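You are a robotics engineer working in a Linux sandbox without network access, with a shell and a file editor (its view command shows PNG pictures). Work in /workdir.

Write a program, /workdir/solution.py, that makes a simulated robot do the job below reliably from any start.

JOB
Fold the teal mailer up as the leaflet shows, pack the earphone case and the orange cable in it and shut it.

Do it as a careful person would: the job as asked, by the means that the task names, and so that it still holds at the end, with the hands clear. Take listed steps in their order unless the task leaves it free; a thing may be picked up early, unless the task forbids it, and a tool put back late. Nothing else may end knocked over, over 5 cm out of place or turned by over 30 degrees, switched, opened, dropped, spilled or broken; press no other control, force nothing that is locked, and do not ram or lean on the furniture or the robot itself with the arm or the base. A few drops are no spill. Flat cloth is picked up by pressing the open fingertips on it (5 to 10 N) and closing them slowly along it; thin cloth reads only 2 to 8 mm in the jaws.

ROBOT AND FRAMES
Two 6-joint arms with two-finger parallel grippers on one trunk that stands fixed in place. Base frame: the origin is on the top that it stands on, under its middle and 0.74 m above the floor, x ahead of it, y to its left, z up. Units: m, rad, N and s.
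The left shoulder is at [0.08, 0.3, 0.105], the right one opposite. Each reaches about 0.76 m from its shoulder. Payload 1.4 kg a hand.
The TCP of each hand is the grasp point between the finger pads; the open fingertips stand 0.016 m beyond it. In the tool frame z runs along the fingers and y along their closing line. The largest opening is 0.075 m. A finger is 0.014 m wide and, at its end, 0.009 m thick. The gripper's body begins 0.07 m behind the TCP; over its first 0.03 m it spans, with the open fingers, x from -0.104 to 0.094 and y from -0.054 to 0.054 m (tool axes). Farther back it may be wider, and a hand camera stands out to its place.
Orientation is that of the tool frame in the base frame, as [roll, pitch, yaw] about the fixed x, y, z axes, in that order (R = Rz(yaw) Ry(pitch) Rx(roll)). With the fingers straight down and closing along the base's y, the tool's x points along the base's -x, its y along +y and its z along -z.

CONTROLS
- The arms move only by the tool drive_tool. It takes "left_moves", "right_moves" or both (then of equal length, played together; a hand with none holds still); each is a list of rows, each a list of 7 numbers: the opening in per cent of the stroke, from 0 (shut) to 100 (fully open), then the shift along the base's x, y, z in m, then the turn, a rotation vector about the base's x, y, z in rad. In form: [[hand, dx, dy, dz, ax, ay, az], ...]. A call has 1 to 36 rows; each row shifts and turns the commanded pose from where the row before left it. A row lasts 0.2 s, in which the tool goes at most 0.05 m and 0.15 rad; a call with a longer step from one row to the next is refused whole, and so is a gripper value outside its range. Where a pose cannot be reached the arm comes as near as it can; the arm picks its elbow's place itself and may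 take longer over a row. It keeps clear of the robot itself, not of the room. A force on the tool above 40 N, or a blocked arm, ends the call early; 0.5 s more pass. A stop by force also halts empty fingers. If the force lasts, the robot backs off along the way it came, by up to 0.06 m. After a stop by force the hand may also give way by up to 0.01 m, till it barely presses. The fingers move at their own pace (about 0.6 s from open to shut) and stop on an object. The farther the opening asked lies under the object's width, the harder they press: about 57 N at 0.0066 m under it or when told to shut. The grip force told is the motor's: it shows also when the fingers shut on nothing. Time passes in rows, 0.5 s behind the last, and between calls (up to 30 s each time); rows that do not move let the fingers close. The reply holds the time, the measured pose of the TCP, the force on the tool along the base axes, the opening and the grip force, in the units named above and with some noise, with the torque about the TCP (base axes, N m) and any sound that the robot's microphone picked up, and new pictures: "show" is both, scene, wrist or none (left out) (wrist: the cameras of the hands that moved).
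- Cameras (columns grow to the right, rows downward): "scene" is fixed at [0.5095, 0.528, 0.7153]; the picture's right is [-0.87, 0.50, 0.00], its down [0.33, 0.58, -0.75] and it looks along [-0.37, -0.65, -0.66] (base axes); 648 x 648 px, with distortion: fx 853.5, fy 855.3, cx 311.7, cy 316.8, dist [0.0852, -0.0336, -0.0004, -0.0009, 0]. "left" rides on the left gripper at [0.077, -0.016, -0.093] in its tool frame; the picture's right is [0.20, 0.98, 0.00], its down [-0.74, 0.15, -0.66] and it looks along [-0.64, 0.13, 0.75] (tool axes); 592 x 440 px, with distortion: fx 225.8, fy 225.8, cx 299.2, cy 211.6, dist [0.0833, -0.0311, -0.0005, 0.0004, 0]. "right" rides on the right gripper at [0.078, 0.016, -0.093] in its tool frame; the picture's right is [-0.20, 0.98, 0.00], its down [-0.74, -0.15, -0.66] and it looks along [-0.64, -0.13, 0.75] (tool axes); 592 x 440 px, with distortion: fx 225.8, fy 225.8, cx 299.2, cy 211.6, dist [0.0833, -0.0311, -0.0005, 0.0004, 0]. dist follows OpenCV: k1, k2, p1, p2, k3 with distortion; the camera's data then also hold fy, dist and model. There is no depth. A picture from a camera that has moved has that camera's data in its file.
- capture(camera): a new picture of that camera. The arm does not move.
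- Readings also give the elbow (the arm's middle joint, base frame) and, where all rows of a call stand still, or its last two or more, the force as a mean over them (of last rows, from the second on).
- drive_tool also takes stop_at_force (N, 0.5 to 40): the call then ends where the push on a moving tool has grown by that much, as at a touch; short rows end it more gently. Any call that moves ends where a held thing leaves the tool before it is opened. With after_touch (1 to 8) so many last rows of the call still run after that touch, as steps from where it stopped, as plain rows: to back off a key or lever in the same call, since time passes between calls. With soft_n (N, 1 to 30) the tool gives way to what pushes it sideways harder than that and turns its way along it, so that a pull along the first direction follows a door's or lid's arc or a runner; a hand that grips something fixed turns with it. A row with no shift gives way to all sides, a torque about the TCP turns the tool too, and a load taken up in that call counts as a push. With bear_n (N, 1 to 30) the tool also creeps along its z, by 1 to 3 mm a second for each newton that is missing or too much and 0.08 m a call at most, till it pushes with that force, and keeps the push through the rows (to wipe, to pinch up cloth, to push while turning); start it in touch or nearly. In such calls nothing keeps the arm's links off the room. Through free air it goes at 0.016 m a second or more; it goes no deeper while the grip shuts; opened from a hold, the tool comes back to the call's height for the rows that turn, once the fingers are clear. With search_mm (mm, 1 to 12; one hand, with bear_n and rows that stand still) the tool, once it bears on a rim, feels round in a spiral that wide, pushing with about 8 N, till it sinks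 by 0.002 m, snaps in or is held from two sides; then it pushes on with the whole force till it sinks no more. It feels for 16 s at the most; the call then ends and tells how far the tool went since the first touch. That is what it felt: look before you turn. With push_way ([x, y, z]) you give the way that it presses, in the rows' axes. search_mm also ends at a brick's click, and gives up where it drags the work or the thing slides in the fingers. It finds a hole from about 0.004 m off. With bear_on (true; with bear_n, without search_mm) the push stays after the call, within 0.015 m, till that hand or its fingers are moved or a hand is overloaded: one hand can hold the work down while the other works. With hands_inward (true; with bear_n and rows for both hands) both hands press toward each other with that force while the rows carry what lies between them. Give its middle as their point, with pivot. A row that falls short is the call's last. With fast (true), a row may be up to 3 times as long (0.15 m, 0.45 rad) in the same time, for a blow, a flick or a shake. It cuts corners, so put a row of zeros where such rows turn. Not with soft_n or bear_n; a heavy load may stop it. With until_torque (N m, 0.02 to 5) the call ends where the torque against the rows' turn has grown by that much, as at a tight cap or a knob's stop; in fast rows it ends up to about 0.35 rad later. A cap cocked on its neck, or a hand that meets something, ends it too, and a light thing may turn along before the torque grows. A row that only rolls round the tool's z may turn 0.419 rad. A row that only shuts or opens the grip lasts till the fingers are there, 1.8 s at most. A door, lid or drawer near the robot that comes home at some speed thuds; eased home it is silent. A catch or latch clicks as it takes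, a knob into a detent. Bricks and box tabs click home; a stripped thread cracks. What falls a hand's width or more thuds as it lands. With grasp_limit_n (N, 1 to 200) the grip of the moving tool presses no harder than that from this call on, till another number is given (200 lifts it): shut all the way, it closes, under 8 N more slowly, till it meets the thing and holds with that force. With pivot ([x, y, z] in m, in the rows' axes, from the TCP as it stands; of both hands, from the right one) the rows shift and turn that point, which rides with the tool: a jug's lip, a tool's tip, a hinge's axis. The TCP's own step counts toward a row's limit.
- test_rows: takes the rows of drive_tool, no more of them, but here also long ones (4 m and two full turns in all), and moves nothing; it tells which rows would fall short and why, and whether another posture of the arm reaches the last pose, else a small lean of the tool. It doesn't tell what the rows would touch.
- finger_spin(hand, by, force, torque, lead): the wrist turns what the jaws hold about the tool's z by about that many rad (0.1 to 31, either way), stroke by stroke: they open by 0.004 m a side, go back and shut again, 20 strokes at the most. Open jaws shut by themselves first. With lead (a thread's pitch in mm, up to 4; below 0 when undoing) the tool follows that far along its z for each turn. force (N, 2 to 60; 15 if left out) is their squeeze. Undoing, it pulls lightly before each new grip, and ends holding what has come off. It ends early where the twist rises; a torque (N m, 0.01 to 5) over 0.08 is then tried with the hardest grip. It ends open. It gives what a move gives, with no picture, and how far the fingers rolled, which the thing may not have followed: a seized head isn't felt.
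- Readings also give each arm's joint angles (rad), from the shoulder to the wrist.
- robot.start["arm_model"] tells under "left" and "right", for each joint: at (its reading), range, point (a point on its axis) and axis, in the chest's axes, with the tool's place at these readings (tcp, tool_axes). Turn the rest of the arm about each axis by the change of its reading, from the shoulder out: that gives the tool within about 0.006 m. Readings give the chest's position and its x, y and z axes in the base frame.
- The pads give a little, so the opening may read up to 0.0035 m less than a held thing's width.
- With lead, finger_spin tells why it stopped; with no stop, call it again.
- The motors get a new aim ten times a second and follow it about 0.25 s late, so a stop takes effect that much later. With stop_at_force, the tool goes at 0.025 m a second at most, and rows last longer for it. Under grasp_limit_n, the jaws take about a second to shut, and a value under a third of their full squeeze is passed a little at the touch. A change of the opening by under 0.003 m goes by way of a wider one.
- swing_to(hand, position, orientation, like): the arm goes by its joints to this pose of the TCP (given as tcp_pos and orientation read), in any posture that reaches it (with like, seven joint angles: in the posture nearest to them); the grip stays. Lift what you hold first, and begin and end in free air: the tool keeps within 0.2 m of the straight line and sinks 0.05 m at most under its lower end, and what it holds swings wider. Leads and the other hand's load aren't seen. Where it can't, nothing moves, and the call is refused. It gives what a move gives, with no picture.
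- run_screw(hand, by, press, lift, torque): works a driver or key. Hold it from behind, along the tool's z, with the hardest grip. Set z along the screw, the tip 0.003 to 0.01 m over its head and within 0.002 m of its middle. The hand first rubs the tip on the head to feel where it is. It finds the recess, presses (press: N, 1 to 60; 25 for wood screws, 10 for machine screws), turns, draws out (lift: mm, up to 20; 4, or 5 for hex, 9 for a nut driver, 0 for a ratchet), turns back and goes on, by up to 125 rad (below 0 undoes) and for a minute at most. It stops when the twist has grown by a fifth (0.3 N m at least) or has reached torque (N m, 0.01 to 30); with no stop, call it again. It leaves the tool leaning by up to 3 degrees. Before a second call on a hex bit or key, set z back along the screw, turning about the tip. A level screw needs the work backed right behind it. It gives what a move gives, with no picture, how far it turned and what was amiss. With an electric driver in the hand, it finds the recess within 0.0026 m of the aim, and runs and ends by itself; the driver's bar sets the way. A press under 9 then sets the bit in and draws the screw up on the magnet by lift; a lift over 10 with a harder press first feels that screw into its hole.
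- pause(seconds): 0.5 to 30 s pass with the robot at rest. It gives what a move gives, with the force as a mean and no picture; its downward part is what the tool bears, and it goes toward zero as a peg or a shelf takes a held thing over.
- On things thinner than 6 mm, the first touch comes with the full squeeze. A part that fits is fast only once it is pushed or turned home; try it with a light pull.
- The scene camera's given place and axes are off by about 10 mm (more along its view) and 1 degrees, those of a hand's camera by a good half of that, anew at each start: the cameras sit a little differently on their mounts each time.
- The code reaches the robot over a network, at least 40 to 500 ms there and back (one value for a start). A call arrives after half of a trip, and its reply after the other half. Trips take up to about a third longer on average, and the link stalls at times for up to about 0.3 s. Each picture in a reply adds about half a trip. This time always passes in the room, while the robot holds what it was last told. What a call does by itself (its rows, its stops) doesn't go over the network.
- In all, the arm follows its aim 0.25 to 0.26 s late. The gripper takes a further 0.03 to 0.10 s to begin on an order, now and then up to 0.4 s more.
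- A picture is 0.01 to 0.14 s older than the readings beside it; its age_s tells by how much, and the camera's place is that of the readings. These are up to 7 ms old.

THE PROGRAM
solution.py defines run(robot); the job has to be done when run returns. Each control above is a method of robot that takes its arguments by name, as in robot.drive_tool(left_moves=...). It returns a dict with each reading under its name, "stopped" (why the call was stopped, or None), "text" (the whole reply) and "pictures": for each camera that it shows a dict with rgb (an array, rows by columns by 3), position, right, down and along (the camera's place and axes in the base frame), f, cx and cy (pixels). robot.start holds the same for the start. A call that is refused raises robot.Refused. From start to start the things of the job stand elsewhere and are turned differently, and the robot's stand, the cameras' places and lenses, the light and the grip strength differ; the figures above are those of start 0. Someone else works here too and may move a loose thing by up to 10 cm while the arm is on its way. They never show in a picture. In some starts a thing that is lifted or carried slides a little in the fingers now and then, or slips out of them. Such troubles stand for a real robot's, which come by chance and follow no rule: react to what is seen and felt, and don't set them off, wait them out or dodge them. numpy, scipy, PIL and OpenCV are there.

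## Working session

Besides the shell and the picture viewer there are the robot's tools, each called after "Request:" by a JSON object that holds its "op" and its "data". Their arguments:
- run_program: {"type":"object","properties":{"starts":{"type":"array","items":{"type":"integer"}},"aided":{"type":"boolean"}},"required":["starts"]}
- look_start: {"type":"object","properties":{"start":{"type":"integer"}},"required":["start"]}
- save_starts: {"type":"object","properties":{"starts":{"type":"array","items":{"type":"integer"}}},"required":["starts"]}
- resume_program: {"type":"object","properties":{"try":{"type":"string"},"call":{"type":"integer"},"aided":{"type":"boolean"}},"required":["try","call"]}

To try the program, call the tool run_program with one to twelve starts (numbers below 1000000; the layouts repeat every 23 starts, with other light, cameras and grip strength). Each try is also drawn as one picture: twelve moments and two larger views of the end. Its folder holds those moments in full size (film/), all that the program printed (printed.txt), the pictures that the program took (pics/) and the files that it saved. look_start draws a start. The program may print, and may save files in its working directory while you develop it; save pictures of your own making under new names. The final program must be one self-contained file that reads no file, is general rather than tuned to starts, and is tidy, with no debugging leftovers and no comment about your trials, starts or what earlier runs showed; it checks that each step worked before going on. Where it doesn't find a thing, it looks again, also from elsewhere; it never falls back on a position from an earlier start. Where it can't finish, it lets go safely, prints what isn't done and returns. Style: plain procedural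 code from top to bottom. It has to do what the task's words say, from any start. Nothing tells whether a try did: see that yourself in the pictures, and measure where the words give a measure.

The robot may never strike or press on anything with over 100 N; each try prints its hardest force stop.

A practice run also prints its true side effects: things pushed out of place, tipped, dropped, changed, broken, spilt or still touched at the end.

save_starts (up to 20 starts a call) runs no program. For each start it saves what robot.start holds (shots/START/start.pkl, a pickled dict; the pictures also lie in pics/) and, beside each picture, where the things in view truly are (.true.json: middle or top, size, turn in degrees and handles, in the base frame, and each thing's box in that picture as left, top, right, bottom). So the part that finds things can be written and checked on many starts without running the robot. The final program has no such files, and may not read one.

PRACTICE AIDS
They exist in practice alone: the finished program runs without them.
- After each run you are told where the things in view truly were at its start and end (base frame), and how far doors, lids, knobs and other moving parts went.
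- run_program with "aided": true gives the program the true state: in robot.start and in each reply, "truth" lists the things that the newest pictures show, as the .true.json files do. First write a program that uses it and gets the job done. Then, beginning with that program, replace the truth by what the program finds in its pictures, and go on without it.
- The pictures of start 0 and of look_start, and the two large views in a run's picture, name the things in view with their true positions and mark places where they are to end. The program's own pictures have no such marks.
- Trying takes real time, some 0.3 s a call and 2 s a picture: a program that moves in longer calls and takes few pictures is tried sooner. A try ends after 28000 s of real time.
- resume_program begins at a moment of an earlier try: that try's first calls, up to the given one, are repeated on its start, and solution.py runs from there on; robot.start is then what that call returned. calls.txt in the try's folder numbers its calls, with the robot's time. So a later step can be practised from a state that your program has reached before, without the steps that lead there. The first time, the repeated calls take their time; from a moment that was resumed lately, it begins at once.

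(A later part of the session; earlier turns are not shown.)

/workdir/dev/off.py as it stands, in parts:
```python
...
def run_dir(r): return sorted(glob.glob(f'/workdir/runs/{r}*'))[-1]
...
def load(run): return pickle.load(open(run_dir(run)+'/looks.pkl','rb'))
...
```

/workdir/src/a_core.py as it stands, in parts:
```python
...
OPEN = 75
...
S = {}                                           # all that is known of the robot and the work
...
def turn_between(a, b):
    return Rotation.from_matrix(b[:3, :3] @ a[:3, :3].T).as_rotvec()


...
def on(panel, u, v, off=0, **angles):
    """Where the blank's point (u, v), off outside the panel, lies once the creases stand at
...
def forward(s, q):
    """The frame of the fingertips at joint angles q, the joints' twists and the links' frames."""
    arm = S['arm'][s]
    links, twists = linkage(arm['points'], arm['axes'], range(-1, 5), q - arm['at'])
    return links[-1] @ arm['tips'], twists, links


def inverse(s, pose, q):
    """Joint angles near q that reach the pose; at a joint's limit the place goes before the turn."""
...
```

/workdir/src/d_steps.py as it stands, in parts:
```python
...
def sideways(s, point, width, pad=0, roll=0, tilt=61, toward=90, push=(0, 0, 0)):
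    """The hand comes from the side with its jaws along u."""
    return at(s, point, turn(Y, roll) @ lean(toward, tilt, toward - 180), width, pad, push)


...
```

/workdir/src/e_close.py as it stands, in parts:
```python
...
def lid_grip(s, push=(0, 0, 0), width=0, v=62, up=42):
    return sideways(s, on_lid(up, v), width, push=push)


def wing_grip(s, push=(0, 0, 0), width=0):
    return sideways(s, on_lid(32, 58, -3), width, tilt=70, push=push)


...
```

```bash
cd /workdir; cat src/e_close.py src/y_run.py; cat dev/mk.py dev/shim*.py dev/off.py dev/ed.py dev/pr.sh dev/dry.py
```

```text
# ---------------------------------------------------------------- packing

def pack(thing, u, v, pitch):
    """Lay the thing on the mailer's bottom, its length along v."""
    move(both(aside))
    S['views'] = take(1, -1, 0)
    s = 1 if find(thing)[1] > S['place'][1] else -1
    _, rotation = pick_up(thing, s, [(0, -50 * s)])
    width = read_width(s) + 8

    def inside(share, z, width=0):
        return at(s, (4 + share * (u - 4), v, z), turn(Y, share * pitch) @ lean(90, 0, -90), width)

    move(at(s, (0, 260, 70), lean(90, 0, -80)), at(s, (4, 190, 90), lean(90, 0, -90)), inside(0.2, 90), speed=30)
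    move(inside(0.5, 50), inside(0.85, 28), slow(inside(1, 7), 8), speed=15)
    move(lasting(inside(1, 7, width), 4), inside(0.85, 30, width), inside(0.5, 50, width), inside(0.2, 90, width),
         speed=15, grasp_limit_n=200)
    S['views'] = take(s)
    spot(thing, S['views'])
    move(both(watch))
    look()


# ---------------------------------------------------------------- the lid

def on_lid(up, v, off=-1.5, lid=0):
    return on('lid', -119.2 - up, v, off, back=88, lid=lid)[0]


def crease(moment, degrees, arm):
    """The force that bends a fresh crease, which yields at this moment (N m)."""
    return 1000 * moment * np.interp(degrees, (-5, 12, 45, 90, 150), (0, 0.9, 1, 1.2, 1.5)) / arm


def lid_grip(s, push=(0, 0, 0), width=0, v=62, up=42):
    return sideways(s, on_lid(up, v), width, push=push)


def wing_grip(s, push=(0, 0, 0), width=0):
    return sideways(s, on_lid(32, 58, -3), width, tilt=70, push=push)


def grip_lid(s):
    move(lid_grip(s, width=OPEN, v=165, up=75), slow(lid_grip(s, width=OPEN), 20),
         *shutting(lambda width: lid_grip(s, width=width)))


def release_lid(s):
    move(*[lid_grip(s, width=width) for width in (8, 16, 26, 40)], lid_grip(s, width=40, v=165, up=75))


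def fold_wing(s, hold):
    """Fold the wing onto the lid and pinch it there, while the other hand holds the lid."""
    def fold(degrees, arm=38, up=52, off=3, load=1):
        point, way = on('wing', -119.2 - up, 82 + arm, off, back=88, wing=degrees)
        push = way * crease(0.09, degrees, arm) * load
        width = OPEN if degrees < 100 else min(OPEN, point[0] - on_lid(up, 0, 0)[0] + (150 - degrees) * 0.6)
        pad = width / 2 + np.interp(degrees, (70, 110), (9, 0))
        return (sideways(s, point + (6 * push[0] - 1.5 * push[1]) * X, width, pad, 0, np.interp(degrees, (75, 135), (61, 70)), push=push)
                | hold(-s, push * [-1, 1, 0]))

    move(sideways(s, (-85, 170, 125), OPEN, 46), fold(-20, off=10))
    move(fold(0), fold(12), fold(30), speed=10)
    for step in (fold(50), fold(70), fold(90), fold(110, 36, 48), fold(130, 33, 42, load=0.4)):
        move(step, speed=10)
    move(*[wing_grip(s, width=width) | hold(-s) for width in (24, 16, 11, 7, 4, 0, 0)], speed=12)


def release_wing(s):
    def behind(width, v, up=32):
        return sideways(s, on_lid(up, v, 0), width, 2 - width / 2, 0, np.interp(v, (60, 110), (70, 60)))

    move(behind(12, 58), behind(25, 60), behind(40, 65), behind(52, 78), behind(55, 105, 45), behind(55, 160, 75), speed=20)


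def corner(s, lid, force, off=0, tuck=112):
    """The jaws span the corner between the lid and its tuck flap."""
    front = on('tuck', -260.1, 5, off, back=88, lid=lid, tuck=tuck)[0]
    behind, way = on('lid', -198.1, 5, back=88, lid=lid)
    span = front - behind
    width = min(OPEN, np.linalg.norm(span) + 4)
    push = -force * turn(Y, 88 + lid - 180)[:, 0] + np.interp(lid, (0, 12, 70), (0, 0.9, 1.2)) * way
    return sideways(s, front, width, width / 2, np.degrees(np.arctan2(-span[2], span[0])), push=push)


def fold_tuck(s):
    def fold(degrees, roll, arm=38, width=OPEN):
        point, way = on('tuck', -229.1 - arm, 5, np.interp(degrees, (0, 50), (5, -2)), back=88, tuck=degrees)
        push = way * crease(0.14, degrees, arm)
        pad = width / 2 + np.interp(degrees, (50, 110), (9, 0))
        return sideways(s, point + (3 * push[0] - push[2]) * X, width, pad, roll, push=push) | wing_grip(-s, push * [-1, 0, 0])

    move(sideways(s, (-90, 150, 190), OPEN, 46, -10), sideways(s, (-90, 5, 210), OPEN, 46, -10))
    move(fold(0, -10), fold(12, -10), fold(30, -10), speed=10)
    move(fold(50, -15), fold(70, -20), speed=10)
    move(fold(90, -25), fold(108, -28, 36, 66), speed=10)
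    move(lasting(corner(s, 0, 5.5, -2) | wing_grip(-s), 4))


def shut_lid(s):
    """Swing the lid down with the tuck flap held in, while the other hand braces the back wall."""
    def brace(u, v=22, z=36, force=0):
        return sideways(-s, (u, v, z), 0, tilt=52, toward=118, push=(force, 0, 0))

    def press(lid, width, roll, force):
        return sideways(s, on_lid(80, 5, 3, lid), width, -width / 2 - 2, roll, push=(0, 0, -force))

    move(*[corner(s, lid, 5.5) for lid in (12, 24, 34)], speed=12)
    move(sideways(-s, (-80, 140, 70), 0, tilt=55, toward=100), brace(-88, z=38), slow(brace(-74), 8))
    for lid in (46, 56, 64, 72):
        move(corner(s, lid, 6) | brace(-72, force=np.interp(lid, (40, 70), (0.5, 2.5))), speed=12)
    move(lasting(press(73, 50, 25, 2) | brace(-72), 4))
    move(lasting(press(76, 60, 10, 2), 3), lasting(press(82, 70, 0, 3), 3))
    move(press(92, 70, 0, 7), speed=8)
    wait(8)
    move(slow(sideways(s, (20, 5, 75), 70, -39) | brace(-85, 25, 45), 10),
         sideways(s, (20, 12, 150), 70, -39, tilt=50) | brace(-85, 150, 100))
    move(both(watch))
    look(lid=92, tuck=88)


def fold_wings():
    grip_lid(-1)
    look()
    fold_wing(1, lid_grip)
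    release_lid(-1)
    fold_wing(-1, wing_grip)
    release_wing(1)
    look(wing=90)


def close_lid():
    fold_tuck(1)
    release_wing(-1)
    look()
    shut_lid(1)


# ---------------------------------------------------------------- the job

STAGES = [('find', find_blank), ('park', park_case), ('edge', bring_to_edge), ('back', raise_back), ('front', raise_front), ('setback', set_back),
          ('earsL', lambda: fold_ears(1)), ('earsR', lambda: fold_ears(-1)),
          ('sideL', lambda: raise_side(1)), ('latchL', lambda: latch_side(1)), ('sideR', lambda: raise_side(-1)), ('latchR', lambda: latch_side(-1)), ('centre', centre),
          ('case', lambda: pack('earphone case', 13, 32, -2)), ('cable', lambda: pack('orange cable', -26, 14, 13)),
          ('wings', fold_wings), ('shut', close_lid)]
#!/usr/bin/env python3
"""mk.py [truth] [last=stage] [from=run:stage] [skip=a,b]"""
import sys,glob,pickle,base64,zlib
A=dict((a.split('=')+[1])[:2] for a in sys.argv[1:])
src=''.join(open(f).read() for f in sorted(glob.glob('/workdir/src/[a-y]_*.py')))+open('/workdir/dev/truth.py').read()+open('/workdir/dev/shim.py').read()
res=None
if 'from' in A:
    r,st=A['from'].split(':'); blobs=[]
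    for d in sum((sorted(glob.glob(f'/workdir/runs/{x}*')) for x in r.split(',')),[]):
        s=pickle.load(open(d+'/snaps.pkl','rb'))
        if st in s: blobs.append(s[st]); print(d.split('/')[-1],s[st][2],end='; ')
    res=base64.b64encode(zlib.compress(pickle.dumps(blobs))).decode()
src+=f"\nTRUTH={'truth' in A}\nLAST={A.get('last')!r}\nSKIP={A.get('skip','').split(',')!r}\nPICS={A.get('pics','').split(',')!r}\nRESUME={res!r}\n"
compile(src,'solution.py','exec'); open('/workdir/solution.py','w').write(src); print('built',src.count('\n'))

# ======== development shim ========
import sys, pickle, copy, base64, traceback, time, zlib
np.set_printoptions(precision=1, suppress=True, linewidth=200)
DEV = dict(n=0, truth=None, looks=[], snaps={}, shift=None, log=[])
def _state(): return copy.deepcopy({k: v for k, v in S.items() if k not in ('robot', 'views', 'reply')})
class Spy:
    def __init__(o, r): o.r = r; o.start = r.start; o.Refused = r.Refused
    def __getattr__(o, name):
        def f(**k):
            out = getattr(o.r, name)(**k); DEV['n'] += 1
            if out.get('truth'): DEV['truth'] = out['truth']
            if out.get('stopped'): print('   STOP', out['stopped'][:110])
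            if name != 'test_rows':
                for l in out['text'].split('\n'):
                    if 'out of reach' in l: print('   REACH', l[:5], l.split('can:')[1][:130])
            if out.get('heard'): print('   HEARD', out['heard'])
            return out
        return f
def _true():
    if not DEV['truth']: return None, np.full(len(KEYS), np.nan), {}
    p, a, by = true_state(DEV['truth'])
    if p is not None and DEV['shift'] is not None:
        p = np.r_[carried(DEV['shift'][0], np.r_[p[:2], 0])[:2], p[2] + DEV['shift'][1]]
    return p, a, by
def _where():
    f = sys._getframe(2)
    return f'{f.f_code.co_name}:{f.f_lineno - f.f_code.co_firstlineno}'
def _I(x): return ','.join(str(int(round(k))) for k in x)
def _report(tag, hands):
    p, a, by = _true(); inv = np.linalg.inv(mailer_frame(S['place'] if p is None else p)); t = ''
    for s in hands:
        tips = fingertips(s); e = inv[:3, :3] @ (tips[:3, 3] - S['goal'][s][0][:3, 3])
        t += f" {NAME[s][0]}({_I(carried(inv, tips[:3, 3]))}) e({_I(e)}) w{read_width(s):.0f}"
    m = by.get('teal mailer', {})
    if 'latch' in tag and hands: t += ' t%.0f g%.0f sum%.1f' % (-hands[0] * np.degrees(np.arcsin((inv @ fingertips(hands[0]))[2, 1])), S['reply'][NAME[hands[0]] + '_grasp_force'], sum(a[index(k, hands[0])] for k in ('outer', 'top', 'inner')))
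    print(f"[{DEV['n']}] {tag}{t} |", '' if p is None else _I(p), 'tilt%d' % m['tilt'] if m.get('tilt') else '', _changed(a))
def _changed(a):
    last = DEV.setdefault('shown', np.zeros(len(KEYS))); new = np.abs(a - last) >= 1.5; last[new] = a[new]
    return ' '.join(f'{n}={x:.0f}' for n, x, k in sorted(zip(SHORT, a, new)) if k)
_move, _look, _calibrate, _spot = move, look, calibrate, spot
def move(*steps, **k):
    tag = _where()
    try: _move(*steps, **k)
    finally: _report(tag, [s for s in (1, -1) if any(s in w for w in steps)])
    if tag in PICS:
        take(1, -1, 0); DEV['log'][-1]['tag'] = 'pic ' + tag
def _keep(views): return [{k: (np.clip(np.dstack(x) - 6, 0, 255).astype(np.uint8) if k == 'rgb' else x) for k, x in v.items() if k not in ('teal', 'hidden')} for v in views]
_take = take
def take(*sides):
    wait(0.5); out = []; DEV['raw'] = []
    for s in sides:
        pic = S['robot'].capture(camera=NAME[s])['pictures'][NAME[s]]; out.append(make_view(s, pic))
        DEV['raw'].append((s, {**pic, 'rgb': cv2.imencode('.png', pic['rgb'])[1]}))
    DEV['log'].append(dict(n=DEV['n'], raw=DEV['raw'], reply={k: v for k, v in S['reply'].items() if k not in ('pictures', 'truth')}, state=_state(), true=_true(), tag=_where()))
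    return out
def look(*args, **k):
    tag = _where(); i = len(DEV['log']); t0 = time.process_time()
    out = _look(*args, **k)
    DEV['log'][i].update(look=(args, k), tag=tag)
    p, a, by = _true()
    if p is None: print(f"[{DEV['n']}] LOOK {tag}", _I(S['place']), show_angles(S['angles']), out); return out
    if TRUTH:
        S['place'] = p; S['angles'] = np.where(np.isnan(a), S['angles'], a)
        print(f"[{DEV['n']}] LOOK {tag}", _I(p), show_angles(S['angles']))
    else:
        print(f"[{DEV['n']}] LOOK {tag}", _I(p), show_angles(a), '|| off', S['place'] - p, show_angles(S['angles'] - a, 4), out, '%.1fs' % (time.process_time() - t0))
    return out
def calibrate(*a):
    try: _calibrate(*a)
    finally:
        DEV['shift'] = None; p = _true()[0]
        if p is not None: DEV['shift'] = (mailer_frame(S['place']) @ np.linalg.inv(mailer_frame(p)), S['place'][2] - p[2])
        print('CAL', S['place'], p, 'edge', S.get('edge'), S['errors'][1][:6], S['errors'][-1][:6], S['errors'][0][6:])
def spot(thing, views):
    out = _spot(thing, views); t = _true()[2].get(thing)
    print('   SPOT', thing, out, t and (_I(carried(DEV['shift'][0], np.array(t['centre']) * 1000)), round(t['yaw'] + DEV['shift'][1])))
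    return out
def run(robot):
    spy = Spy(robot); DEV['truth'] = robot.start.get('truth'); first = done = 0
    if RESUME:
        blobs = pickle.loads(zlib.decompress(base64.b64decode(RESUME)))
        name, st, n, shift, _ = min(blobs, key=lambda b: abs(b[4] - robot.start['t']) + np.abs(b[1]['joints0'] - np.array(robot.start.get('left_joint angles'))).sum())
        S['clicks'] = 0; S.update(st); S.update(robot=spy, reply=robot.start, views=[]); DEV.update(n=n, shift=shift); first = [x[0] for x in STAGES].index(name)
    else: begin(spy)
    try:
        for name, stage in STAGES[first:]:
            if name in SKIP: continue
            DEV['snaps'][name] = (name, _state() | {'joints0': np.array(S['reply']['left_joint angles'])}, DEV['n'], DEV['shift'], S['reply']['t'])
            if done: break
            print('==', name, DEV['n'])
            stage()
            done = name == LAST
    except Exception: print('FAILED', traceback.format_exc()[-300:])
    pickle.dump(DEV['log'], open('looks.pkl', 'wb')); pickle.dump(DEV['snaps'], open('snaps.pkl', 'wb'))
    print(' ' * 3000)
"""offline helpers for the new program"""
import sys,pickle,glob,json,time,os,numpy as np,cv2
from PIL import Image
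np.set_printoptions(precision=1,suppress=True,linewidth=200)
exec(''.join(open(f).read() for f in sorted(glob.glob('/workdir/src/[a-y]_*.py'))))
exec(open('/workdir/dev/truth.py').read())
class Bot: pass
def run_dir(r): return sorted(glob.glob(f'/workdir/runs/{r}*'))[-1]
def start_from(st):
    b=Bot(); b.start=st; begin(b); forget_errors(); S['angles']=np.zeros(len(KEYS))
def draw(view,place=None,angles=None,scale=1):
    im=np.clip(np.dstack(view['rgb'])-6,0,255); im=(255*(im/255)**0.7); im[view['hidden']>0]=im[view['hidden']>0]*0.7+[50,0,50]
    im=cv2.resize(im.astype(np.uint8),None,fx=scale,fy=scale,interpolation=cv2.INTER_CUBIC)
    if place is not False:
        fr=folded(S['angles'] if angles is None else angles,S['place'] if place is None else place)[0]
        r=visible_rim(view,camera(view)[0],fr)
        for p,f in zip(r[2],r[5]): cv2.circle(im,tuple(np.round((p+.5)*scale-.5).astype(int)),1,(255,255,0) if f else (255,0,0),-1)
    return im
def sheet(ims,c=3,w=592,name='/tmp/a.png'):
    h=int(w*440/592); out=[]
    for i in ims:
        k=min(w/i.shape[1],h/i.shape[0]); i=cv2.resize(i,None,fx=k,fy=k,interpolation=cv2.INTER_AREA if k<1 else cv2.INTER_CUBIC)[:h,:w]
        o=np.zeros((h,w,3),np.uint8); o[:i.shape[0],:i.shape[1]]=i; out.append(o)
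    c=min(c,len(out)); out+=[out[0]*0]*(-len(out)%c)
    Image.fromarray(np.vstack([np.hstack(out[i:i+c]) for i in range(0,len(out),c)])).save(name)
def load(run): return pickle.load(open(run_dir(run)+'/looks.pkl','rb'))
def restore(l,state=True):
    if state: S.update(__import__('copy').deepcopy(l['state']))
    S['reply']=l['reply']
    return [make_view(s,{**p,'rgb':cv2.imdecode(p['rgb'],-1)}) for s,p in l['raw']]
def rectify(view,T,u,v,k=6,z=3):
    g=np.moveaxis(np.mgrid[u[0]:u[1]:1/k,v[0]:v[1]:1/k],0,-1); P=carried(T,np.dstack([g,np.full(g.shape[:2],z)]))
    px=project(view,camera(view)[0],P)[0]
    return (255*(np.clip(np.dstack([pick(c,px) for c in view['rgb']])-6,0,255)/255)**0.6).astype(np.uint8)
"""exec me; then f('d'); rep(a,b); saved at once"""
import glob
def f(x):
    global P,T
    P=x if '/' in x else glob.glob(f'/workdir/src/{x}_*.py')[0]; T=open(P).read()
def rep(a,b,n=1):
    global T
    assert T.count(a)>=1,('missing',a)
    assert n is None or T.count(a)==n,('count',T.count(a),a)
    T=T.replace(a,b); open(P,'w').write(T)
def between(a,b,new):
    global T
    i=T.index(a); j=T.index(b,i+1) if b else len(T); T=T[:i]+new+T[j:]; open(P,'w').write(T)
#!/bin/bash
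# pr.sh run [from] [to]
d=$(ls -d /workdir/runs/${1}* | sort -V | tail -1); echo $d
grep -v '^ *$' $d/printed.txt | awk "/== ${2}/{p=1} /== ${3:-XX}/{p=0} p" | sed 's/latch_side/la/; s/stopped in row//; s/; the commanded.*//' | cut -c1-${W:-170}
"""kinematic dry run of the stages from a snapshot: dry.py run stage [last]"""
exec(open('/workdir/dev/off.py').read())
snaps=pickle.load(open(run_dir(sys.argv[1])+'/snaps.pkl','rb')); L=load(sys.argv[1])
name,st,n,_,_=snaps[sys.argv[2]]; S['clicks']=0; S.update(st)
l=[x for x in L if x['n']<=n][-1]
class Fake:
    def __init__(o): o.r=dict(l['reply'],text='',stopped=None,heard='click'); o.tcp={s:S['sent'][s].copy() for s in (1,-1)}; o.t=0
    def drive_tool(o,left_moves=None,right_moves=None,**k):
        for s,rows in ((1,left_moves),(-1,right_moves)):
            for r in rows or []:
                T=o.tcp[s]; o.tcp[s]=frame(Rotation.from_rotvec(r[4:]).as_matrix()@T[:3,:3],T[:3,3]+1000*np.array(r[1:4]))
            if rows:
                q=S['posture'][s]-joint_errors(s); o.r[NAME[s]+'_joint angles']=[q[0],q[1],0,*q[2:]]; o.r[NAME[s]+'_gripper_width']=max(rows[-1][0]*0.00075,0.009)+0.02*(rows[-1][0]==0 and 'grasp_limit_n' in k)
                o.r[NAME[s]+'_tcp_pos']=o.tcp[s][:3,3]/1000; o.r[NAME[s]+'_orientation']=Rotation.from_matrix(o.tcp[s][:3,:3]).as_euler('xyz')
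                tips=forward(s,S['posture'][s])[0]; g=S['goal'][s][0]; e=np.linalg.norm(tips[:3,3]-g[:3,3]); a=np.degrees(np.linalg.norm(turn_between(tips,g)))
                if e>1 or a>2: print('  short',NAME[s],sys._getframe(3).f_code.co_name,sys._getframe(3).f_lineno-sys._getframe(3).f_code.co_firstlineno,round(e),round(a),np.degrees(q).round())
        o.t+=0.2*len(left_moves or right_moves)+0.8
        return dict(o.r)
    def pause(o,seconds): o.t+=seconds; return dict(o.r)
    def capture(o,camera): return {'pictures':{NAME[s]:{**p,'rgb':cv2.imdecode(p['rgb'],-1)} for s,p in l['raw']}}
    def test_rows(o,**k): return {'text':'every row is in reach'}
S['robot']=Fake(); S['reply']=S['robot'].r; S['views']=[]
def look(*a,**k): return 1
def holds(*a): return True
def spot(t,v): return np.array({'earphone case':(232,295,100,.8),'orange cable':(200,-420,70,.8)}[t],float)
names=[x[0] for x in STAGES]
for name,stage in STAGES[names.index(sys.argv[2]):]:
    print('==',name,round(S['robot'].t)); stage()
print('ok',round(S['robot'].t))
```

```bash
cd /workdir; dev/pr.sh 080 wings; cat dev/truth.py; ls runs/080_start3 runs/080_start3/*/ | head -60
```

```text
/workdir/runs/080_start3
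== wings 291
[292] grip_lid:1 r(-62,-60,107) e(1,3,0) w2 | 310,8,-4  L=6 Wr=-0
[296] LOOK fold_wings:2 310,8,-4 B=84 Cl=85 Cr=85 EBl=90 EBr=89 EFl=90 EFr=90 F=86 Il=94 Ir=94 L=6 Ol=90 Or=90
[297] fold_wing:10 l(-129,115,119) e(2,1,4) w75 r(-62,-60,107) e(-1,2,0) w2 | 310,8,-4  
[298] fold_wing:11 l(-99,117,118) e(-4,0,1) w75 r(-63,-59,108) e(5,3,2) w2 | 321,2,-7  Wl=15
[299] fold_wing:13 l(-90,111,119) e(-3,1,1) w75 r(-64,-59,107) e(6,2,0) w2 | 322,2,-7  Wl=36
[300] fold_wing:13 l(-82,101,119) e(-1,2,1) w75 r(-63,-59,107) e(6,3,1) w2 | 322,2,-7  Wl=58
[301] fold_wing:13 l(-77,87,119) e(-3,0,2) w75 r(-63,-59,108) e(6,2,1) w2 | 321,3,-6  Wl=84
[302] fold_wing:13 l(-76,74,118) e(-5,0,5) w61 r(-62,-60,107) e(7,2,1) w2 | 321,4,-6  Wl=116
[303] fold_wing:13 l(-65,65,111) e(2,2,4) w42 r(-62,-60,107) e(5,2,1) w2 | 318,7,-5  Wl=130
[304] fold_wing:14 l(-62,61,99) e(2,3,3) w4 r(-62,-60,107) e(2,1,0) w2 | 315,6,-5  Wl=172
[305] release_lid:1 r(-64,-164,136) e(-1,0,-3) w40 | 315,6,-5  L=4
[306] fold_wing:10 l(-62,60,99) e(2,3,3) w4 r(-131,-114,116) e(0,3,1) w74 | 314,6,-6  
[307] fold_wing:11 l(-63,61,99) e(2,1,3) w4 r(-90,-113,116) e(-5,2,0) w74 | 316,6,-4  Wr=34
[308] fold_wing:13 l(-62,61,99) e(2,1,3) w4 r(-84,-104,117) e(-6,3,0) w74 | 317,6,-3  Wr=55
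[309] fold_wing:13 l(-62,61,99) e(3,1,3) w4 r(-80,-95,117) e(-7,2,0) w75 | 318,7,-3  Wr=75
[310] fold_wing:13 l(-63,61,99) e(5,1,3) w4 r(-76,-83,118) e(-7,2,1) w75 | 319,6,-4  Wr=97
[311] fold_wing:13 l(-63,61,99) e(5,1,3) w4 r(-70,-69,116) e(-5,3,2) w60 | 318,4,-5  Wr=124
[312] fold_wing:13 l(-63,61,99) e(4,1,2) w4 r(-60,-59,108) e(-1,2,1) w42 | 315,2,-7  Wr=136
[313] fold_wing:14 l(-63,62,99) e(4,2,3) w4 r(-62,-54,101) e(4,3,5) w5 | 318,6,-4  Wr=172
[314] release_wing:4 l(-42,159,140) e(-1,-1,1) w55 | 316,8,-3  Wl=103
[318] LOOK fold_wings:7 316,8,-3 B=85 Cl=85 Cr=85 EBl=90 EBr=90 EFl=90 EFr=90 F=86 Il=94 Ir=94 L=3 Ol=90 Or=90 Wl=103 Wr=172
== shut 318
[319] fold_tuck:7 l(-135,7,201) e(0,2,-1) w75 | 316,8,-3  
[320] fold_tuck:8 l(-90,6,203) e(-7,0,2) w75 r(-59,-54,101) e(0,3,5) w5 | 318,6,-4  L=8 T=14
[321] fold_tuck:9 l(-79,7,188) e(-13,-3,15) w75 r(-56,-53,101) e(6,0,5) w6 | 322,-1,-6  B=87
[322] fold_tuck:10 l(-74,2,179) e(-7,-8,31) w66 r(-53,-54,102) e(12,-1,5) w6 | 325,-3,-7  B=90 L=5
[323] fold_tuck:11 l(-85,17,120) e(-22,8,-32) w40 r(-56,-53,102) e(13,1,6) w6 | 328,0,-5  L=0 T=4
[324] release_wing:4 r(-29,-157,138) e(-2,2,-2) w55 | 325,1,-10  L=3 Wr=103
[328] LOOK close_lid:3 325,1,-10 B=90 Cl=85 Cr=85 EBl=90 EBr=90 EFl=90 EFr=90 F=86 Il=94 Ir=95 L=3 Ol=90 Or=90 T=4 Wl=103 Wr=103
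[329] shut_lid:8 l(-63,6,107) e(-21,7,-26) w41 | 364,-6,-19 tilt14 F=72
[330] shut_lid:9 r(-111,-39,34) e(-2,-1,-2) w0 | 364,-6,-19 tilt14 
[331] shut_lid:11 l(-101,13,98) e(-23,10,-22) w41 r(-161,-13,37) e(2,1,1) w0 | 414,-1,-3 tilt93 F=86
   HEARD thud, thud, thud
[332] shut_lid:11 l(19,20,89) e(-17,-19,-17) w41 r(20,-51,38) e(2,5,2) w0 | 298,26,-73  
[333] shut_lid:11 l(22,24,81) e(-16,-18,-13) w41 r(21,-48,40) e(3,8,4) w0 | 298,26,-73  
[334] shut_lid:11 l(24,28,73) e(-15,-18,-10) w41 r(23,-47,40) e(5,9,4) w0 | 298,26,-73  
[335] shut_lid:12 l(41,57,75) e(-4,1,-8) w50 r(16,-54,38) e(-2,2,2) w0 | 298,26,-73  
[336] shut_lid:13 l(44,71,68) e(-9,0,-15) w70 | 298,26,-73  
[337] shut_lid:14 l(34,69,39) e(-19,-4,-29) w70 | 298,26,-73  
[339] shut_lid:16 l(47,76,151) e(0,0,1) w70 r(121,-125,96) e(-5,0,-4) w0 | 298,26,-73  
[340] shut_lid:18 l(-105,111,126) e(2,0,1) w75 r(183,-40,124) e(-5,-2,-1) w75 | 298,26,-73  
[344] LOOK shut_lid:19 298,26,-73 B=90 Cl=85 Cr=85 EBl=90 EBr=90 EFl=90 EFr=90 F=86 Il=94 Ir=95 L=3 Ol=90 Or=90 T=4 Wl=103 Wr=103

TRUE_KEYS={'front wall':('front',0),'back wall':('back',0),'lid':('lid',0),'tuck flap':('tuck',0)}
for _a,_s in (('right',1),('left',-1)):
    TRUE_KEYS.update({f'{_a} front ear':('front ear',_s),f'{_a} back ear':('back ear',_s),f'{_a} outer wall':('outer',_s),f'{_a} wall top':('top',_s),f'{_a} inner wall':('inner',_s),f'{_a} lid wing':('wing',_s)})
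SHORT=[{'bottom':'_','front':'F','back':'B','lid':'L','tuck':'T','front ear':'EF','back ear':'EB','outer':'O','top':'C','inner':'I','wing':'W'}[n]+{0:'',1:'l',-1:'r'}[s] for n,s in KEYS]
def true_state(things):
    things=things['things'] if isinstance(things,dict) else things
    by={t['name']:t for t in things}; m=by.get('teal mailer'); ang=np.full(len(KEYS),np.nan); ang[0]=0
    part={TRUE_KEYS[n[12:]]:t for n,t in by.items() if n[12:] in TRUE_KEYS}
    for k,t in part.items(): ang[KEYS.index(k)]=t['now']
    if not m: return None,ang,by
    for w,sg in (('front',1),('back',-1)):
        for s in (1,-1):
            if (w,0) not in part and (w+' ear',s) in part:
                a=turn(Z,90-m['yaw'])@part[w+' ear',s]['axis']; a=a*np.sign(a[2]+1e-9); x=np.degrees(np.arctan2(a[2],a[0]*sg)); ang[index(w)]=0 if a[2]==0 else x
    return np.array([m['centre'][0]*1000,m['centre'][1]*1000,(m['yaw']-90.+180)%360-180]),ang,by
def show_angles(a,least=1.5): return ' '.join(f'{n}={x:.0f}' for n,x in sorted(zip(SHORT,a)) if abs(x)>=least)
runs/080_start3:
calls.txt
film
film.png
looks.pkl
pics
printed.txt
snaps.pkl
solution.py

runs/080_start3/film/:
00_348s.png
01_367s.png
02_382s.png
03_405s.png
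04_430s.png
05_459s.png
06_498s.png
07_504s.png
08_534s.png
09_572s.png
10_586s.png
11_614s.png

runs/080_start3/pics/:
197_scene.json
197_scene.png
209_left.json
209_left.png
210_right.json
210_right.png
211_scene.json
211_scene.png
215_left.json
215_left.png
216_right.json
216_right.png
217_scene.json
217_scene.png
221_left.json
221_left.png
222_right.json
222_right.png
223_scene.json
223_scene.png
228_left.json
228_left.png
229_right.json
229_right.png
230_scene.json
230_scene.png
236_left.json
236_left.png
237_right.json
237_right.png
238_scene.json
238_scene.png
244_left.json
244_left.png
245_right.json
```

```bash
cd /workdir; ls runs | tr '\n' ' '; echo; grep -v '^ *$' runs/069*/printed.txt | cut -c1-200 | tail -60
```

```text
004_start16 005_start16 006_start16 007_start10 008_start10 009_start10 010_start10 011_start10 012_start10 013_start10 014_start10 015_start19 016_start19 017_start10 018_start10 019_start10 020_start16 021_start16 022_start16 023_start16 024_start10 025_start16 026_start16 027_start16 028_start16 029_start16 030_start16 031_start16 032_start16 033_start16 034_start16 035_start16 036_start16 037_start16 038_start16 039_start16 040_start16 041_start16 042_start16 043_start16 044_start16 045_start16 046_start16 047_start16 048_start16 049_start16 050_start16 051_start16 052_start16 053_start16 054_start16 055_start16 056_start16 057_start16 058_start16 059_start16 060_start16 061_start16 062_start16 063_start16 064_start16 065_start16 066_start16 067_start16 068_start16 069_start16 070_start16 071_start16 072_start16 073_start12 073_start16 073_start20 073_start3 074_start16 074_start4 074_start9 075_start16 075_start4 075_start9 076_start12 076_start16 076_start20 076_start3 076_start4 076_start9 077_start16 077_start20 077_start3 077_start9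 078_start1 078_start12 078_start15 078_start16 078_start20 078_start3 078_start7 078_start9 079_start3 080_start3 
[134] ready l(-136,4,201) e(-1,-1,-1) w75   [316, 3, 3] 92.0 1 B=85 Cl=88 Cr=87 EBl=90 EBr=90 F=89 Ir=92 Or=90 Wl=103 Wr=172
[135] tuck l(-91,3,198) e(-22,-7,4) w74 r(-60,-58,98) e(15,-1,5) w5   [315, 2, 2] 94.0 0 B=85 Cl=88 Cr=87 EBl=90 EBr=90 F=89 Ir=92 L=3 Or=90 T=30 Wl=103 Wr=172
[136] tuck l(-64,2,174) e(-4,-15,26) w75 r(-58,-58,98) e(8,-1,4) w5   [316, 0, 2] 93.0 0 B=85 Cl=88 Cr=87 EBl=90 EBr=90 F=89 Ir=92 L=3 Or=90 T=65 Wl=103 Wr=172
[137] tuck l(-59,5,143) e(16,-16,36) w66 r(-56,-59,98) e(-6,-1,0) w5   [318, 2, 2] 95.0 0 B=85 Cl=88 Cr=87 EBl=90 EBr=90 Il=92 Ir=92 Or=90 T=107 Wl=103 Wr=172
[138] V l(-54,5,147) e(10,-19,40) w41 r(-56,-58,98) e(2,0,1) w5   [319, 4, 3] 96.0 1 B=85 Cl=88 Cr=87 EBl=90 EBr=90 Il=92 Ir=92 Or=90 T=111 Wl=103 Wr=172
STOPPED stopped in row 4 (left hand): the held thing left the tool; the commanded pose is now the measured one
[140] let go l(-49,7,143) e(15,-18,37) w40 r(-39,-158,137) e(-2,2,-2) w55   [320, 8, 2] 97.0 0 B=85 Cl=88 Cr=87 EBl=90 EBr=90 Il=92 Ir=92 L=5 Or=90 T=115 Wl=103 Wr=104
[141] lid l(-2,6,125) e(22,-14,24) w42   [320, 8, 2] 97.0 0 B=87 Cl=88 Cr=87 EBl=90 EBr=90 F=89 Il=92 L=35 Ol=90 T=115 Wl=103 Wr=104
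[142] brace l(-2,5,125) e(22,-14,24) w42 r(-79,-22,34) e(-5,0,-2) w0   [319, 8, 2] 97.0 0 B=87 Cl=88 Cr=87 EBr=90 F=89 Il=92 Ir=92 L=35 Or=90 T=115 Wl=103 Wr=104
[143] lid l(3,5,111) e(20,-12,19) w42 r(-71,-21,37) e(-4,1,-2) w0   [311, 7, 2] 96.0 0 B=87 Cl=88 Cr=87 EBr=90 F=89 Il=92 Ir=92 L=50 Or=90 T=115 Wl=103 Wr=104
[144] lid l(11,5,100) e(19,-10,14) w42 r(-71,-22,37) e(-7,0,-4) w0   [310, 8, 2] 96.0 0 B=87 Cl=88 Cr=87 EBr=90 F=89 Il=92 Ir=92 L=61 Or=90 T=115 Wl=103 Wr=104
[145] lid l(15,6,88) e(18,-7,9) w42 r(-71,-21,37) e(-10,0,-6) w0   [310, 8, 2] 96.0 0 B=87 Cl=88 Cr=87 EBr=90 F=89 Il=92 Ir=92 L=71 Or=90 T=115 Wl=103 Wr=104
STOPPED stopped in row 1 (left hand): the held thing left the tool; the commanded pose is now the measured one
[147] lid l(18,6,80) e(16,-5,9) w41 r(-70,-22,37) e(-12,0,-8) w0   [308, 8, 2] 98.0 0 B=87 Cl=88 Cr=87 EBr=90 F=88 Il=92 Ir=92 L=77 Or=90 T=114 Wl=103 Wr=103
[148] free l(29,8,78) e(-10,-1,4) w50   [318, 12, 2] 98.0 0 B=87 Cl=87 Cr=87 EBr=90 F=85 Il=92 Ir=92 L=78 Ol=90 T=103 Wl=103 Wr=103
[149] free l(46,10,72) e(-4,-3,7) w70   [328, 15, 2] 97.0 0 B=87 Cl=87 Cr=87 EBr=90 F=84 Il=92 Ir=92 L=87 Ol=90 T=90 Wl=103 Wr=103
[150] down l(52,9,63) e(9,-16,31) w70   [328, 15, 2] 97.0 0 B=87 Cl=87 Cr=87 EBr=90 F=84 Il=92 Ir=92 L=95 Ol=90 T=84 Wl=103 Wr=103
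[151] held l(52,9,63) e(9,-16,31) w70   [328, 15, 2] 97.0 0 B=87 Cl=87 Cr=87 EBr=90 F=84 Il=92 Ir=92 L=95 Ol=90 T=84 Wl=103 Wr=103
[152] off l(54,16,143) e(-5,4,-6) w70   [328, 15, 2] 97.0 0 B=87 Cl=87 Cr=87 EBr=90 F=84 Il=92 Ir=92 L=95 Ol=90 Or=90 T=84 Wl=103 Wr=103
[153] end l(53,16,143) e(-6,3,-6) w70   [328, 15, 2] 97.0 0 B=87 Cl=87 Cr=87 EBr=90 F=84 Il=92 Ir=92 L=95 Ol=90 Or=90 T=84 Wl=103 Wr=103
```

```bash
cd /workdir; grep -v RESUME runs/069_start16/solution.py | grep -n "def tuck\|def shut\|def lid\|def close" ; grep -v RESUME runs/069_start16/solution.py | tail -90 | cut -c1-220
```

```text
851:def lid_pt(r,v,L=0,off=-1.5,B=None): return on('L',dict(B=B or BB,L=L),-119.2-r,v,off)[0]
853:def close(h,P,w0,w1=0):
887:def tuck(s,k=0.22):
896:def shut(s):
922:def tuck(s):
932:def lid_hold(s,w=0,v=62,r=42): return Sd(s,lid_pt(r,v),w,0)
958:def tuck(s,H):
988:def tuck(s,H):
999:def shut(s):
1014:def tuck(s,H):
1025:def shut(s):
1042:def tuck(s,H):
1053:def shut(s):
    p,n=on('T',a,-229.1-rho,v,0); q,m=on('L',a,-229.1+rho,v,0); d=p-q
    w=np.linalg.norm(d)+extra
    return push(s,Sd(s,q,w,-w/2,np.degrees(np.arctan2(-d[2],d[0])) if roll is None else roll),F)

def tuck(s,H):
    h,k=hand(s),hand(-s)
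    def P(f,roll,rho=36,off=5):
        p,n=on('T',dict(B=BB,T=f),-229.1-rho,12,off); F=n*crease(f,0.13)/rho
        p=p+[3*F[0]-1*F[2],0,0]
        return {**push(s,Sd(s,p,75,37.5+9*np.clip((110-f)/60,0,1),roll),F),**push(-s,H,F*[-1,0,0])}
    drive([{h:Sd(s,(-90,150,190),75,46,-10)},{h:Sd(s,(-90,12,210),75,46,-10)}]); rp('ready',[h])
    for w in ([P(0,-10),P(12,-10),P(30,-10)],[P(50,-15)],[P(70,-20)],[P(90,-25)],[P(102,-30)]):
        drive(w,step=0.01); rp('tuck')
    drive([{**corner(s,0,100,(0,0,-4),extra=14),k:H,'n':3},{**corner(s,0,105,(0,0,-3)),'n':3}]); rp('V')

def shut(s):
    h=hand(s)
    for Ls in ((12,24),(36,48),(58,),(64,69)):
        drive([corner(s,L,120,(0,0,-4)) for L in Ls],step=0.012); rp('lid',[h])
    P=lambda L,w,roll,D:push(s,Sd(s,lid_pt(80,12,L,6),w,-w/2-4,roll),(0,0,-D))
    drive([dict(P(72,55,28,3),n=3),dict(P(80,70,5,4),n=3)]); rp('free',[h])
    drive([P(92,70,0,8)],step=0.008); rp('down',[h]); wait(8); rp('held',[h])
    drive([{h:Sd(s,(20,12,85),70,-39),'step':0.01},{h:Sd(s,(-10,150,120),70,-39)}]); rp('off',[h]); wait(5); rp('end',[h])

def corner(s,L,T,F=(0,0,0),rho=34,v=12,extra=0,off=0,roll=None):
    a=dict(B=BB,L=L,T=T)
    p,n=on('T',a,-229.1-rho,v,off); q,m=on('L',a,-229.1+rho,v,0); d=p-q
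    w=min(75,np.linalg.norm(d)+extra)
    return push(s,Sd(s,p,w,w/2,np.degrees(np.arctan2(-d[2],d[0])) if roll is None else roll),F)

def tuck(s,H):
    h,k=hand(s),hand(-s)
    def P(f,roll,rho=39,w=75,load=1):
        p,n=on('T',dict(B=BB,T=f),-229.1-rho,12,np.interp(f,(0,50),(5,-2))); F=n*crease(f,0.14)/rho*load
        p=p+[3*F[0]-1*F[2],0,0]
        return {**push(s,Sd(s,p,w,w/2+9*np.clip((110-f)/60,0,1),roll),F),**push(-s,H,F*[-1,0,0])}
    drive([{h:Sd(s,(-90,150,190),75,46,-10)},{h:Sd(s,(-90,12,210),75,46,-10)}]); rp('ready',[h])
    for w in ([P(0,-10),P(12,-10),P(30,-10)],[P(50,-15),P(70,-20)],[P(90,-25),P(105,-28)],[P(120,-28,38,58,0.9)],[P(128,-26,37,40,0.7)]):
        drive(w,step=0.01); rp('tuck')
    drive([{**corner(s,0,130,(0,0,-3),off=-2),k:H,'n':3},{**corner(s,0,130,(0,0,-2)),'n':3}]); rp('V')

def shut(s):
    h=hand(s)
    for Ls in ((12,24),(36,48),(58,),(64,69)):
        drive([corner(s,L,130,(0.5,0,-2)) for L in Ls],step=0.012); rp('lid',[h])
    P=lambda L,w,roll,D:push(s,Sd(s,lid_pt(78,12,L,3),w,-w/2-2,roll),(0,0,-D))
    drive([dict(P(70,42,30,2),n=3)]); rp('free',[h])
    drive([dict(P(72,55,15,2),n=3),dict(P(78,70,0,3),n=3)]); rp('free',[h])
    drive([P(92,70,0,7)],step=0.008); rp('down',[h]); wait(8); rp('held',[h])
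    drive([{h:Sd(s,(20,12,75),70,-39),'step':0.01},{h:Sd(s,(20,12,150),70,-39,tilt=50)}]); rp('off',[h]); wait(5); rp('end',[h])

def corner(s,L,T,N=0,rho=31,v=5,extra=4,off=0,roll=None):
    a=dict(B=BB,L=L,T=T)
    p,n=on('T',a,-229.1-rho,v,off); q,m=on('L',a,-229.1+rho,v,0); d=p-q
    w=min(75,np.linalg.norm(d)+extra); e=np.radians(180-BB-L)
    F=-N*np.array([np.cos(e),0,np.sin(e)])+np.interp(L,(0,12,70),(0,0.9,1.2))*m
    return push(s,Sd(s,p,w,w/2,np.degrees(np.arctan2(-d[2],d[0])) if roll is None else roll),F)

def tuck(s,H):
    h,k=hand(s),hand(-s)
    def P(f,roll,rho=38,w=75,load=1):
        p,n=on('T',dict(B=BB,T=f),-229.1-rho,5,np.interp(f,(0,50),(5,-2))); F=n*crease(f,0.14)/rho*load
        p=p+[3*F[0]-1*F[2],0,0]
        return {**push(s,Sd(s,p,w,w/2+9*np.clip((110-f)/60,0,1),roll),F),**push(-s,H,F*[-1,0,0])}
    drive([{h:Sd(s,(-90,150,190),75,46,-10)},{h:Sd(s,(-90,5,210),75,46,-10)}]); rp('ready',[h])
    for w in ([P(0,-10),P(12,-10),P(30,-10)],[P(50,-15),P(70,-20)],[P(90,-25),P(108,-28,36,66)]):
        drive(w,step=0.01); rp('tuck')
    drive([{**corner(s,0,112,5.5,off=-2),k:H,'n':4}]); rp('V')

def shut(s):
    h,k=hand(s),hand(-s)
    Br=lambda u,v,z:Sd(-s,(u,v,z),0,0,tilt=52,az=118)
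    drive([corner(s,L,112,5.5) for L in (12,24,34)],step=0.012); rp('lid',[h]); frame()
    drive([{k:Sd(-s,(-80,140,70),0,0,tilt=55,az=100)},{k:Br(-88,22,38)},{k:Br(-74,22,36),'step':0.008}]); rp('brace')
    for Ls in ((46,),(56,),(64,),(72,)):
        drive([{**corner(s,L,112,6),**push(-s,Br(-72,22,36),(np.interp(L,(40,70),(0.5,2.5)),0,0))} for L in Ls],step=0.012); rp('lid')
    P=lambda L,w,roll,D:push(s,Sd(s,lid_pt(80,5,L,3),w,-w/2-2,roll),(0,0,-D))
    drive([{**P(73,50,25,2),k:Br(-72,22,36),'n':4}]); rp('free',[h])
    drive([dict(P(76,60,10,2),n=3),dict(P(82,70,0,3),n=3)]); rp('free',[h])
    drive([P(92,70,0,7)],step=0.008); rp('down',[h]); wait(8); rp('held',[h])
    drive([{h:Sd(s,(20,5,75),70,-39),k:Br(-85,25,45),'step':0.01},{h:Sd(s,(20,12,150),70,-39,tilt=50),k:Br(-85,150,100)}]); rp('off',[h]); wait(5); rp('end',[h])

def run(robot):
    begin(robot); frame(); S['ang']=None
    tuck(1,wing_hold(-1))
    unwing(-1); frame()
    shut(1)
    cap('scene')
    save(); quiet()
```

View /workdir/runs/080_start3/film.png

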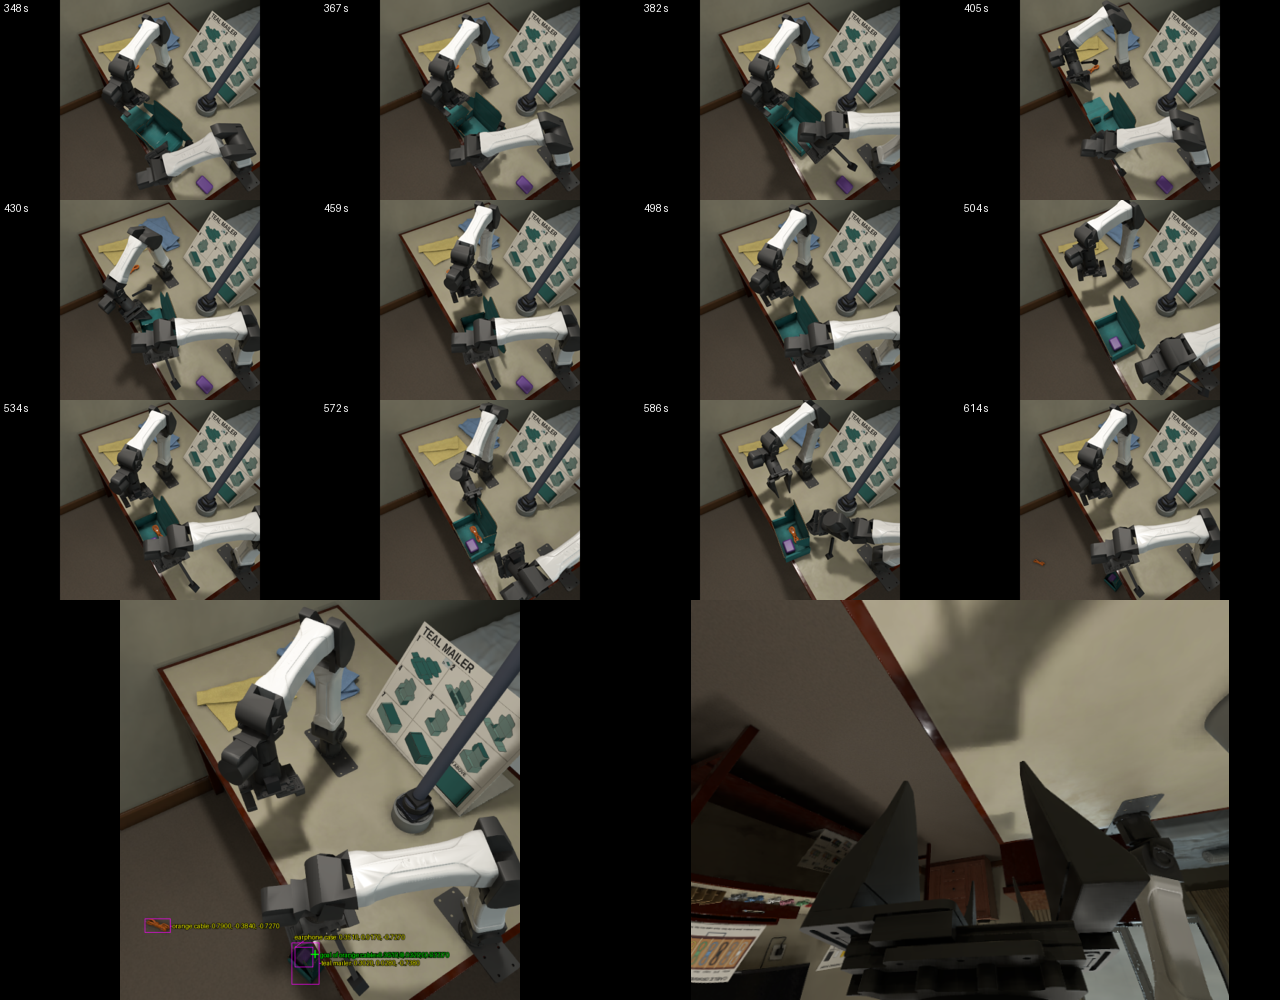

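```bash
cd /workdir; cat > /tmp/k.py <<'E'
exec(open('/workdir/dev/off.py').read())
snaps=pickle.load(open(run_dir('080')+'/snaps.pkl','rb')); S.update(snaps['wings'][1])
print(np.degrees(S['arm'][1]['limits']).round().tolist())
for x in (265,300,320):
  for tilt in (65,80):
    S['place']=np.array([x,0,0.]); q=S['posture'][1]
    for d in (0,30,60,90,120):
        p=on('tuck',-261,55,-1.5,back=86,lid=3,tuck=d)[0]
        g=sideways(1,p,0,roll=d-1,tilt=tilt)[1][0]
        for _ in range(3): q=inverse(1,g,q)
        t=forward(1,q)[0]; print(x,tilt,d,np.degrees(q).round(),round(np.linalg.norm(t[:3,3]-g[:3,3])),round(np.degrees(np.linalg.norm(turn_between(t,g)))))
E
python3 /tmp/k.py
```

```text
[[-148.0, 173.0], [-88.0, 118.0], [2.0, 175.0], [-88.0, 88.0], [2.0, 178.0], [-118.0, 118.0]]
265 65 0 [ 35. -36. 128.  37.  42. -32.] 0 0
265 65 30 [ 24. -15. 116.  52.  24. -30.] 0 0
265 65 60 [ 20.   7. 107.  76.  13. -38.] 0 0
265 65 90 [ 18.  19. 110.  86.   5. -36.] 1 6
265 65 120 [ 17.  25. 115.  86.   3. -19.] 0 14
265 80 0 [ 27. -44. 145.  10.  29. -20.] 0 0
265 80 30 [ 20. -29. 140.  10.  18.   0.] 0 0
265 80 60 [ 17. -16. 141.  -3.  10.  28.] 0 0
265 80 90 [ 16.   0. 153. -61.   6.  87.] 0 0
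265 80 120 [ 16.  11. 160. -88.  10. 115.] 1 11
300 65 0 [ 29. -28. 123.  38.  38. -38.] 0 0
300 65 30 [ 21.  -7. 109.  58.  23. -37.] 0 0
300 65 60 [ 18.  16.  96.  86.  13. -47.] 0 0
300 65 90 [ 15.  23. 102.  86.   6. -33.] 1 8
300 65 120 [ 15.  29. 108.  86.   3. -16.] 1 15
300 80 0 [ 22. -35. 141.   9.  24. -24.] 0 0
300 80 30 [ 17. -20. 133.  12.  15.  -5.] 0 0
300 80 60 [ 15.  -7. 132.   5.   8.  20.] 0 0
300 80 90 [ 14.   7. 145. -59.   4.  87.] 0 0
300 80 120 [ 14.  16. 153. -88.   9. 115.] 1 13
320 65 0 [ 26. -23. 120.  39.  36. -41.] 0 0
320 65 30 [ 20.  -2. 104.  61.  23. -40.] 0 0
320 65 60 [ 16.  19.  92.  86.  14. -46.] 0 1
320 65 90 [ 14.  26.  98.  86.   6. -31.] 1 9
320 65 120 [ 14.  31. 104.  86.   3. -14.] 1 15
320 80 0 [ 20. -29. 138.   9.  22. -26.] 0 0
320 80 30 [ 16. -15. 129.  14.  14.  -9.] 0 0
320 80 60 [ 14.  -3. 127.  11.   7.  15.] 0 0
320 80 90 [ 13.  10. 141. -58.   3.  86.] 0 0
320 80 120 [ 13.  19. 149. -88.   9. 115.] 2 14
```

```bash
cd /workdir; cat > /tmp/k.py <<'E'
exec(open('/workdir/dev/off.py').read())
snaps=pickle.load(open(run_dir('080')+'/snaps.pkl','rb')); S.update(snaps['wings'][1])
for pl in ((300,0,0),(300,-30,0),(300,-20,8),(300,0,12),(265,-20,8)):
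  for tilt in (72,78):
    S['place']=np.array(pl,float); q=S['posture'][1]; o=''
    for d in range(0,111,10):
        p=on('tuck',-261,55,-1.5,back=86,lid=3,tuck=d)[0]
        g=sideways(1,p,0,roll=d-1,tilt=tilt)[1][0]
        for _ in range(3): q=inverse(1,g,q)
        t=forward(1,q)[0]
        if d in (0,60,90,110): o+=f' {np.degrees(q).round()[2:]} {round(np.degrees(np.linalg.norm(turn_between(t,g))))}'
    print(pl,tilt,o)
  q=S['posture'][-1]
  for g in (lid_grip(-1),wing_grip(-1),sideways(-1,(-85,170,125),OPEN,46)):
    for _ in range(3): q=inverse(-1,g[-1][0],q)
    print('     right',np.degrees(q).round())
E
python3 /tmp/k.py
```

```text
(300, 0, 0) 72  [131.  27.  31. -34.] 0 [109.  61.   9. -27.] 0 [104.  86.   3. -35.] 3 [107.  86.   3. -22.] 8
(300, 0, 0) 78  [138.  14.  26. -27.] 0 [126.  21.   8.   7.] 0 [144. -54.   3.  83.] 1 [149. -88.   5. 115.] 6
     right [ 29. -25. 141.  23.  40. -42.]
     right [ 25. -24. 151.   5.  31. -37.]
     right [  -5.  -35.  138.   86.   29. -101.]
(300, -30, 0) 72  [131.  18.  37. -26.] 0 [117.  29.  11.   3.] 0 [137. -49.   3.  80.] 1 [143. -88.   6. 115.] 8
(300, -30, 0) 78  [138.   5.  33. -20.] 0 [131.  -6.  12.  29.] 0 [142. -60.   8.  87.] 0 [147. -88.  11. 115.] 5
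     right [ 21. -26. 140.  33.  35. -52.]
     right [ 17. -26. 149.  19.  26. -49.]
     right [ -16.  -49.  143.   88.   32. -117.]
(300, -20, 8) 72  [136.  14.  49. -17.] 0 [132.   2.  16.  26.] 0 [145. -60.   9.  87.] 0 [150. -88.  12. 115.] 5
(300, -20, 8) 78  [143.   3.  46. -13.] 0 [142. -20.  19.  42.] 0 [150. -62.  15.  88.] 0 [154. -88.  17. 115.] 2
     right [ 19. -15. 132.  45.  31. -68.]
     right [ 15. -13. 138.  36.  21. -70.]
     right [ -12.  -33.  134.   88.   37. -117.]
(300, 0, 12) 72  [138.  16.  52. -16.] 0 [136.   2.  17.  28.] 0 [150. -61.  10.  87.] 0 [155. -88.  12. 115.] 4
(300, 0, 12) 78  [145.   5.  49. -12.] 0 [146. -19.  20.  42.] 0 [155. -63.  16.  88.] 0 [159. -88.  17. 115.] 2
     right [ 22. -10. 128.  45.  31. -70.]
     right [ 19.  -8. 134.  37.  21. -71.]
     right [  -6.  -22.  128.   88.   37. -110.]
(265, -20, 8) 72  [139.  16.  56. -14.] 0 [139.  -2.  19.  32.] 0 [153. -61.  12.  88.] 0 [157. -88.  14. 115.] 4
(265, -20, 8) 78  [146.   6.  53. -10.] 0 [148. -20.  22.  44.] 0 [157. -62.  18.  88.] 0 [161. -88.  19. 115.] 2
     right [ 22. -25. 138.  42.  32. -62.]
     right [ 18. -23. 146.  32.  22. -63.]
     right [   1.  -36.  133.   88.   46. -117.]
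```

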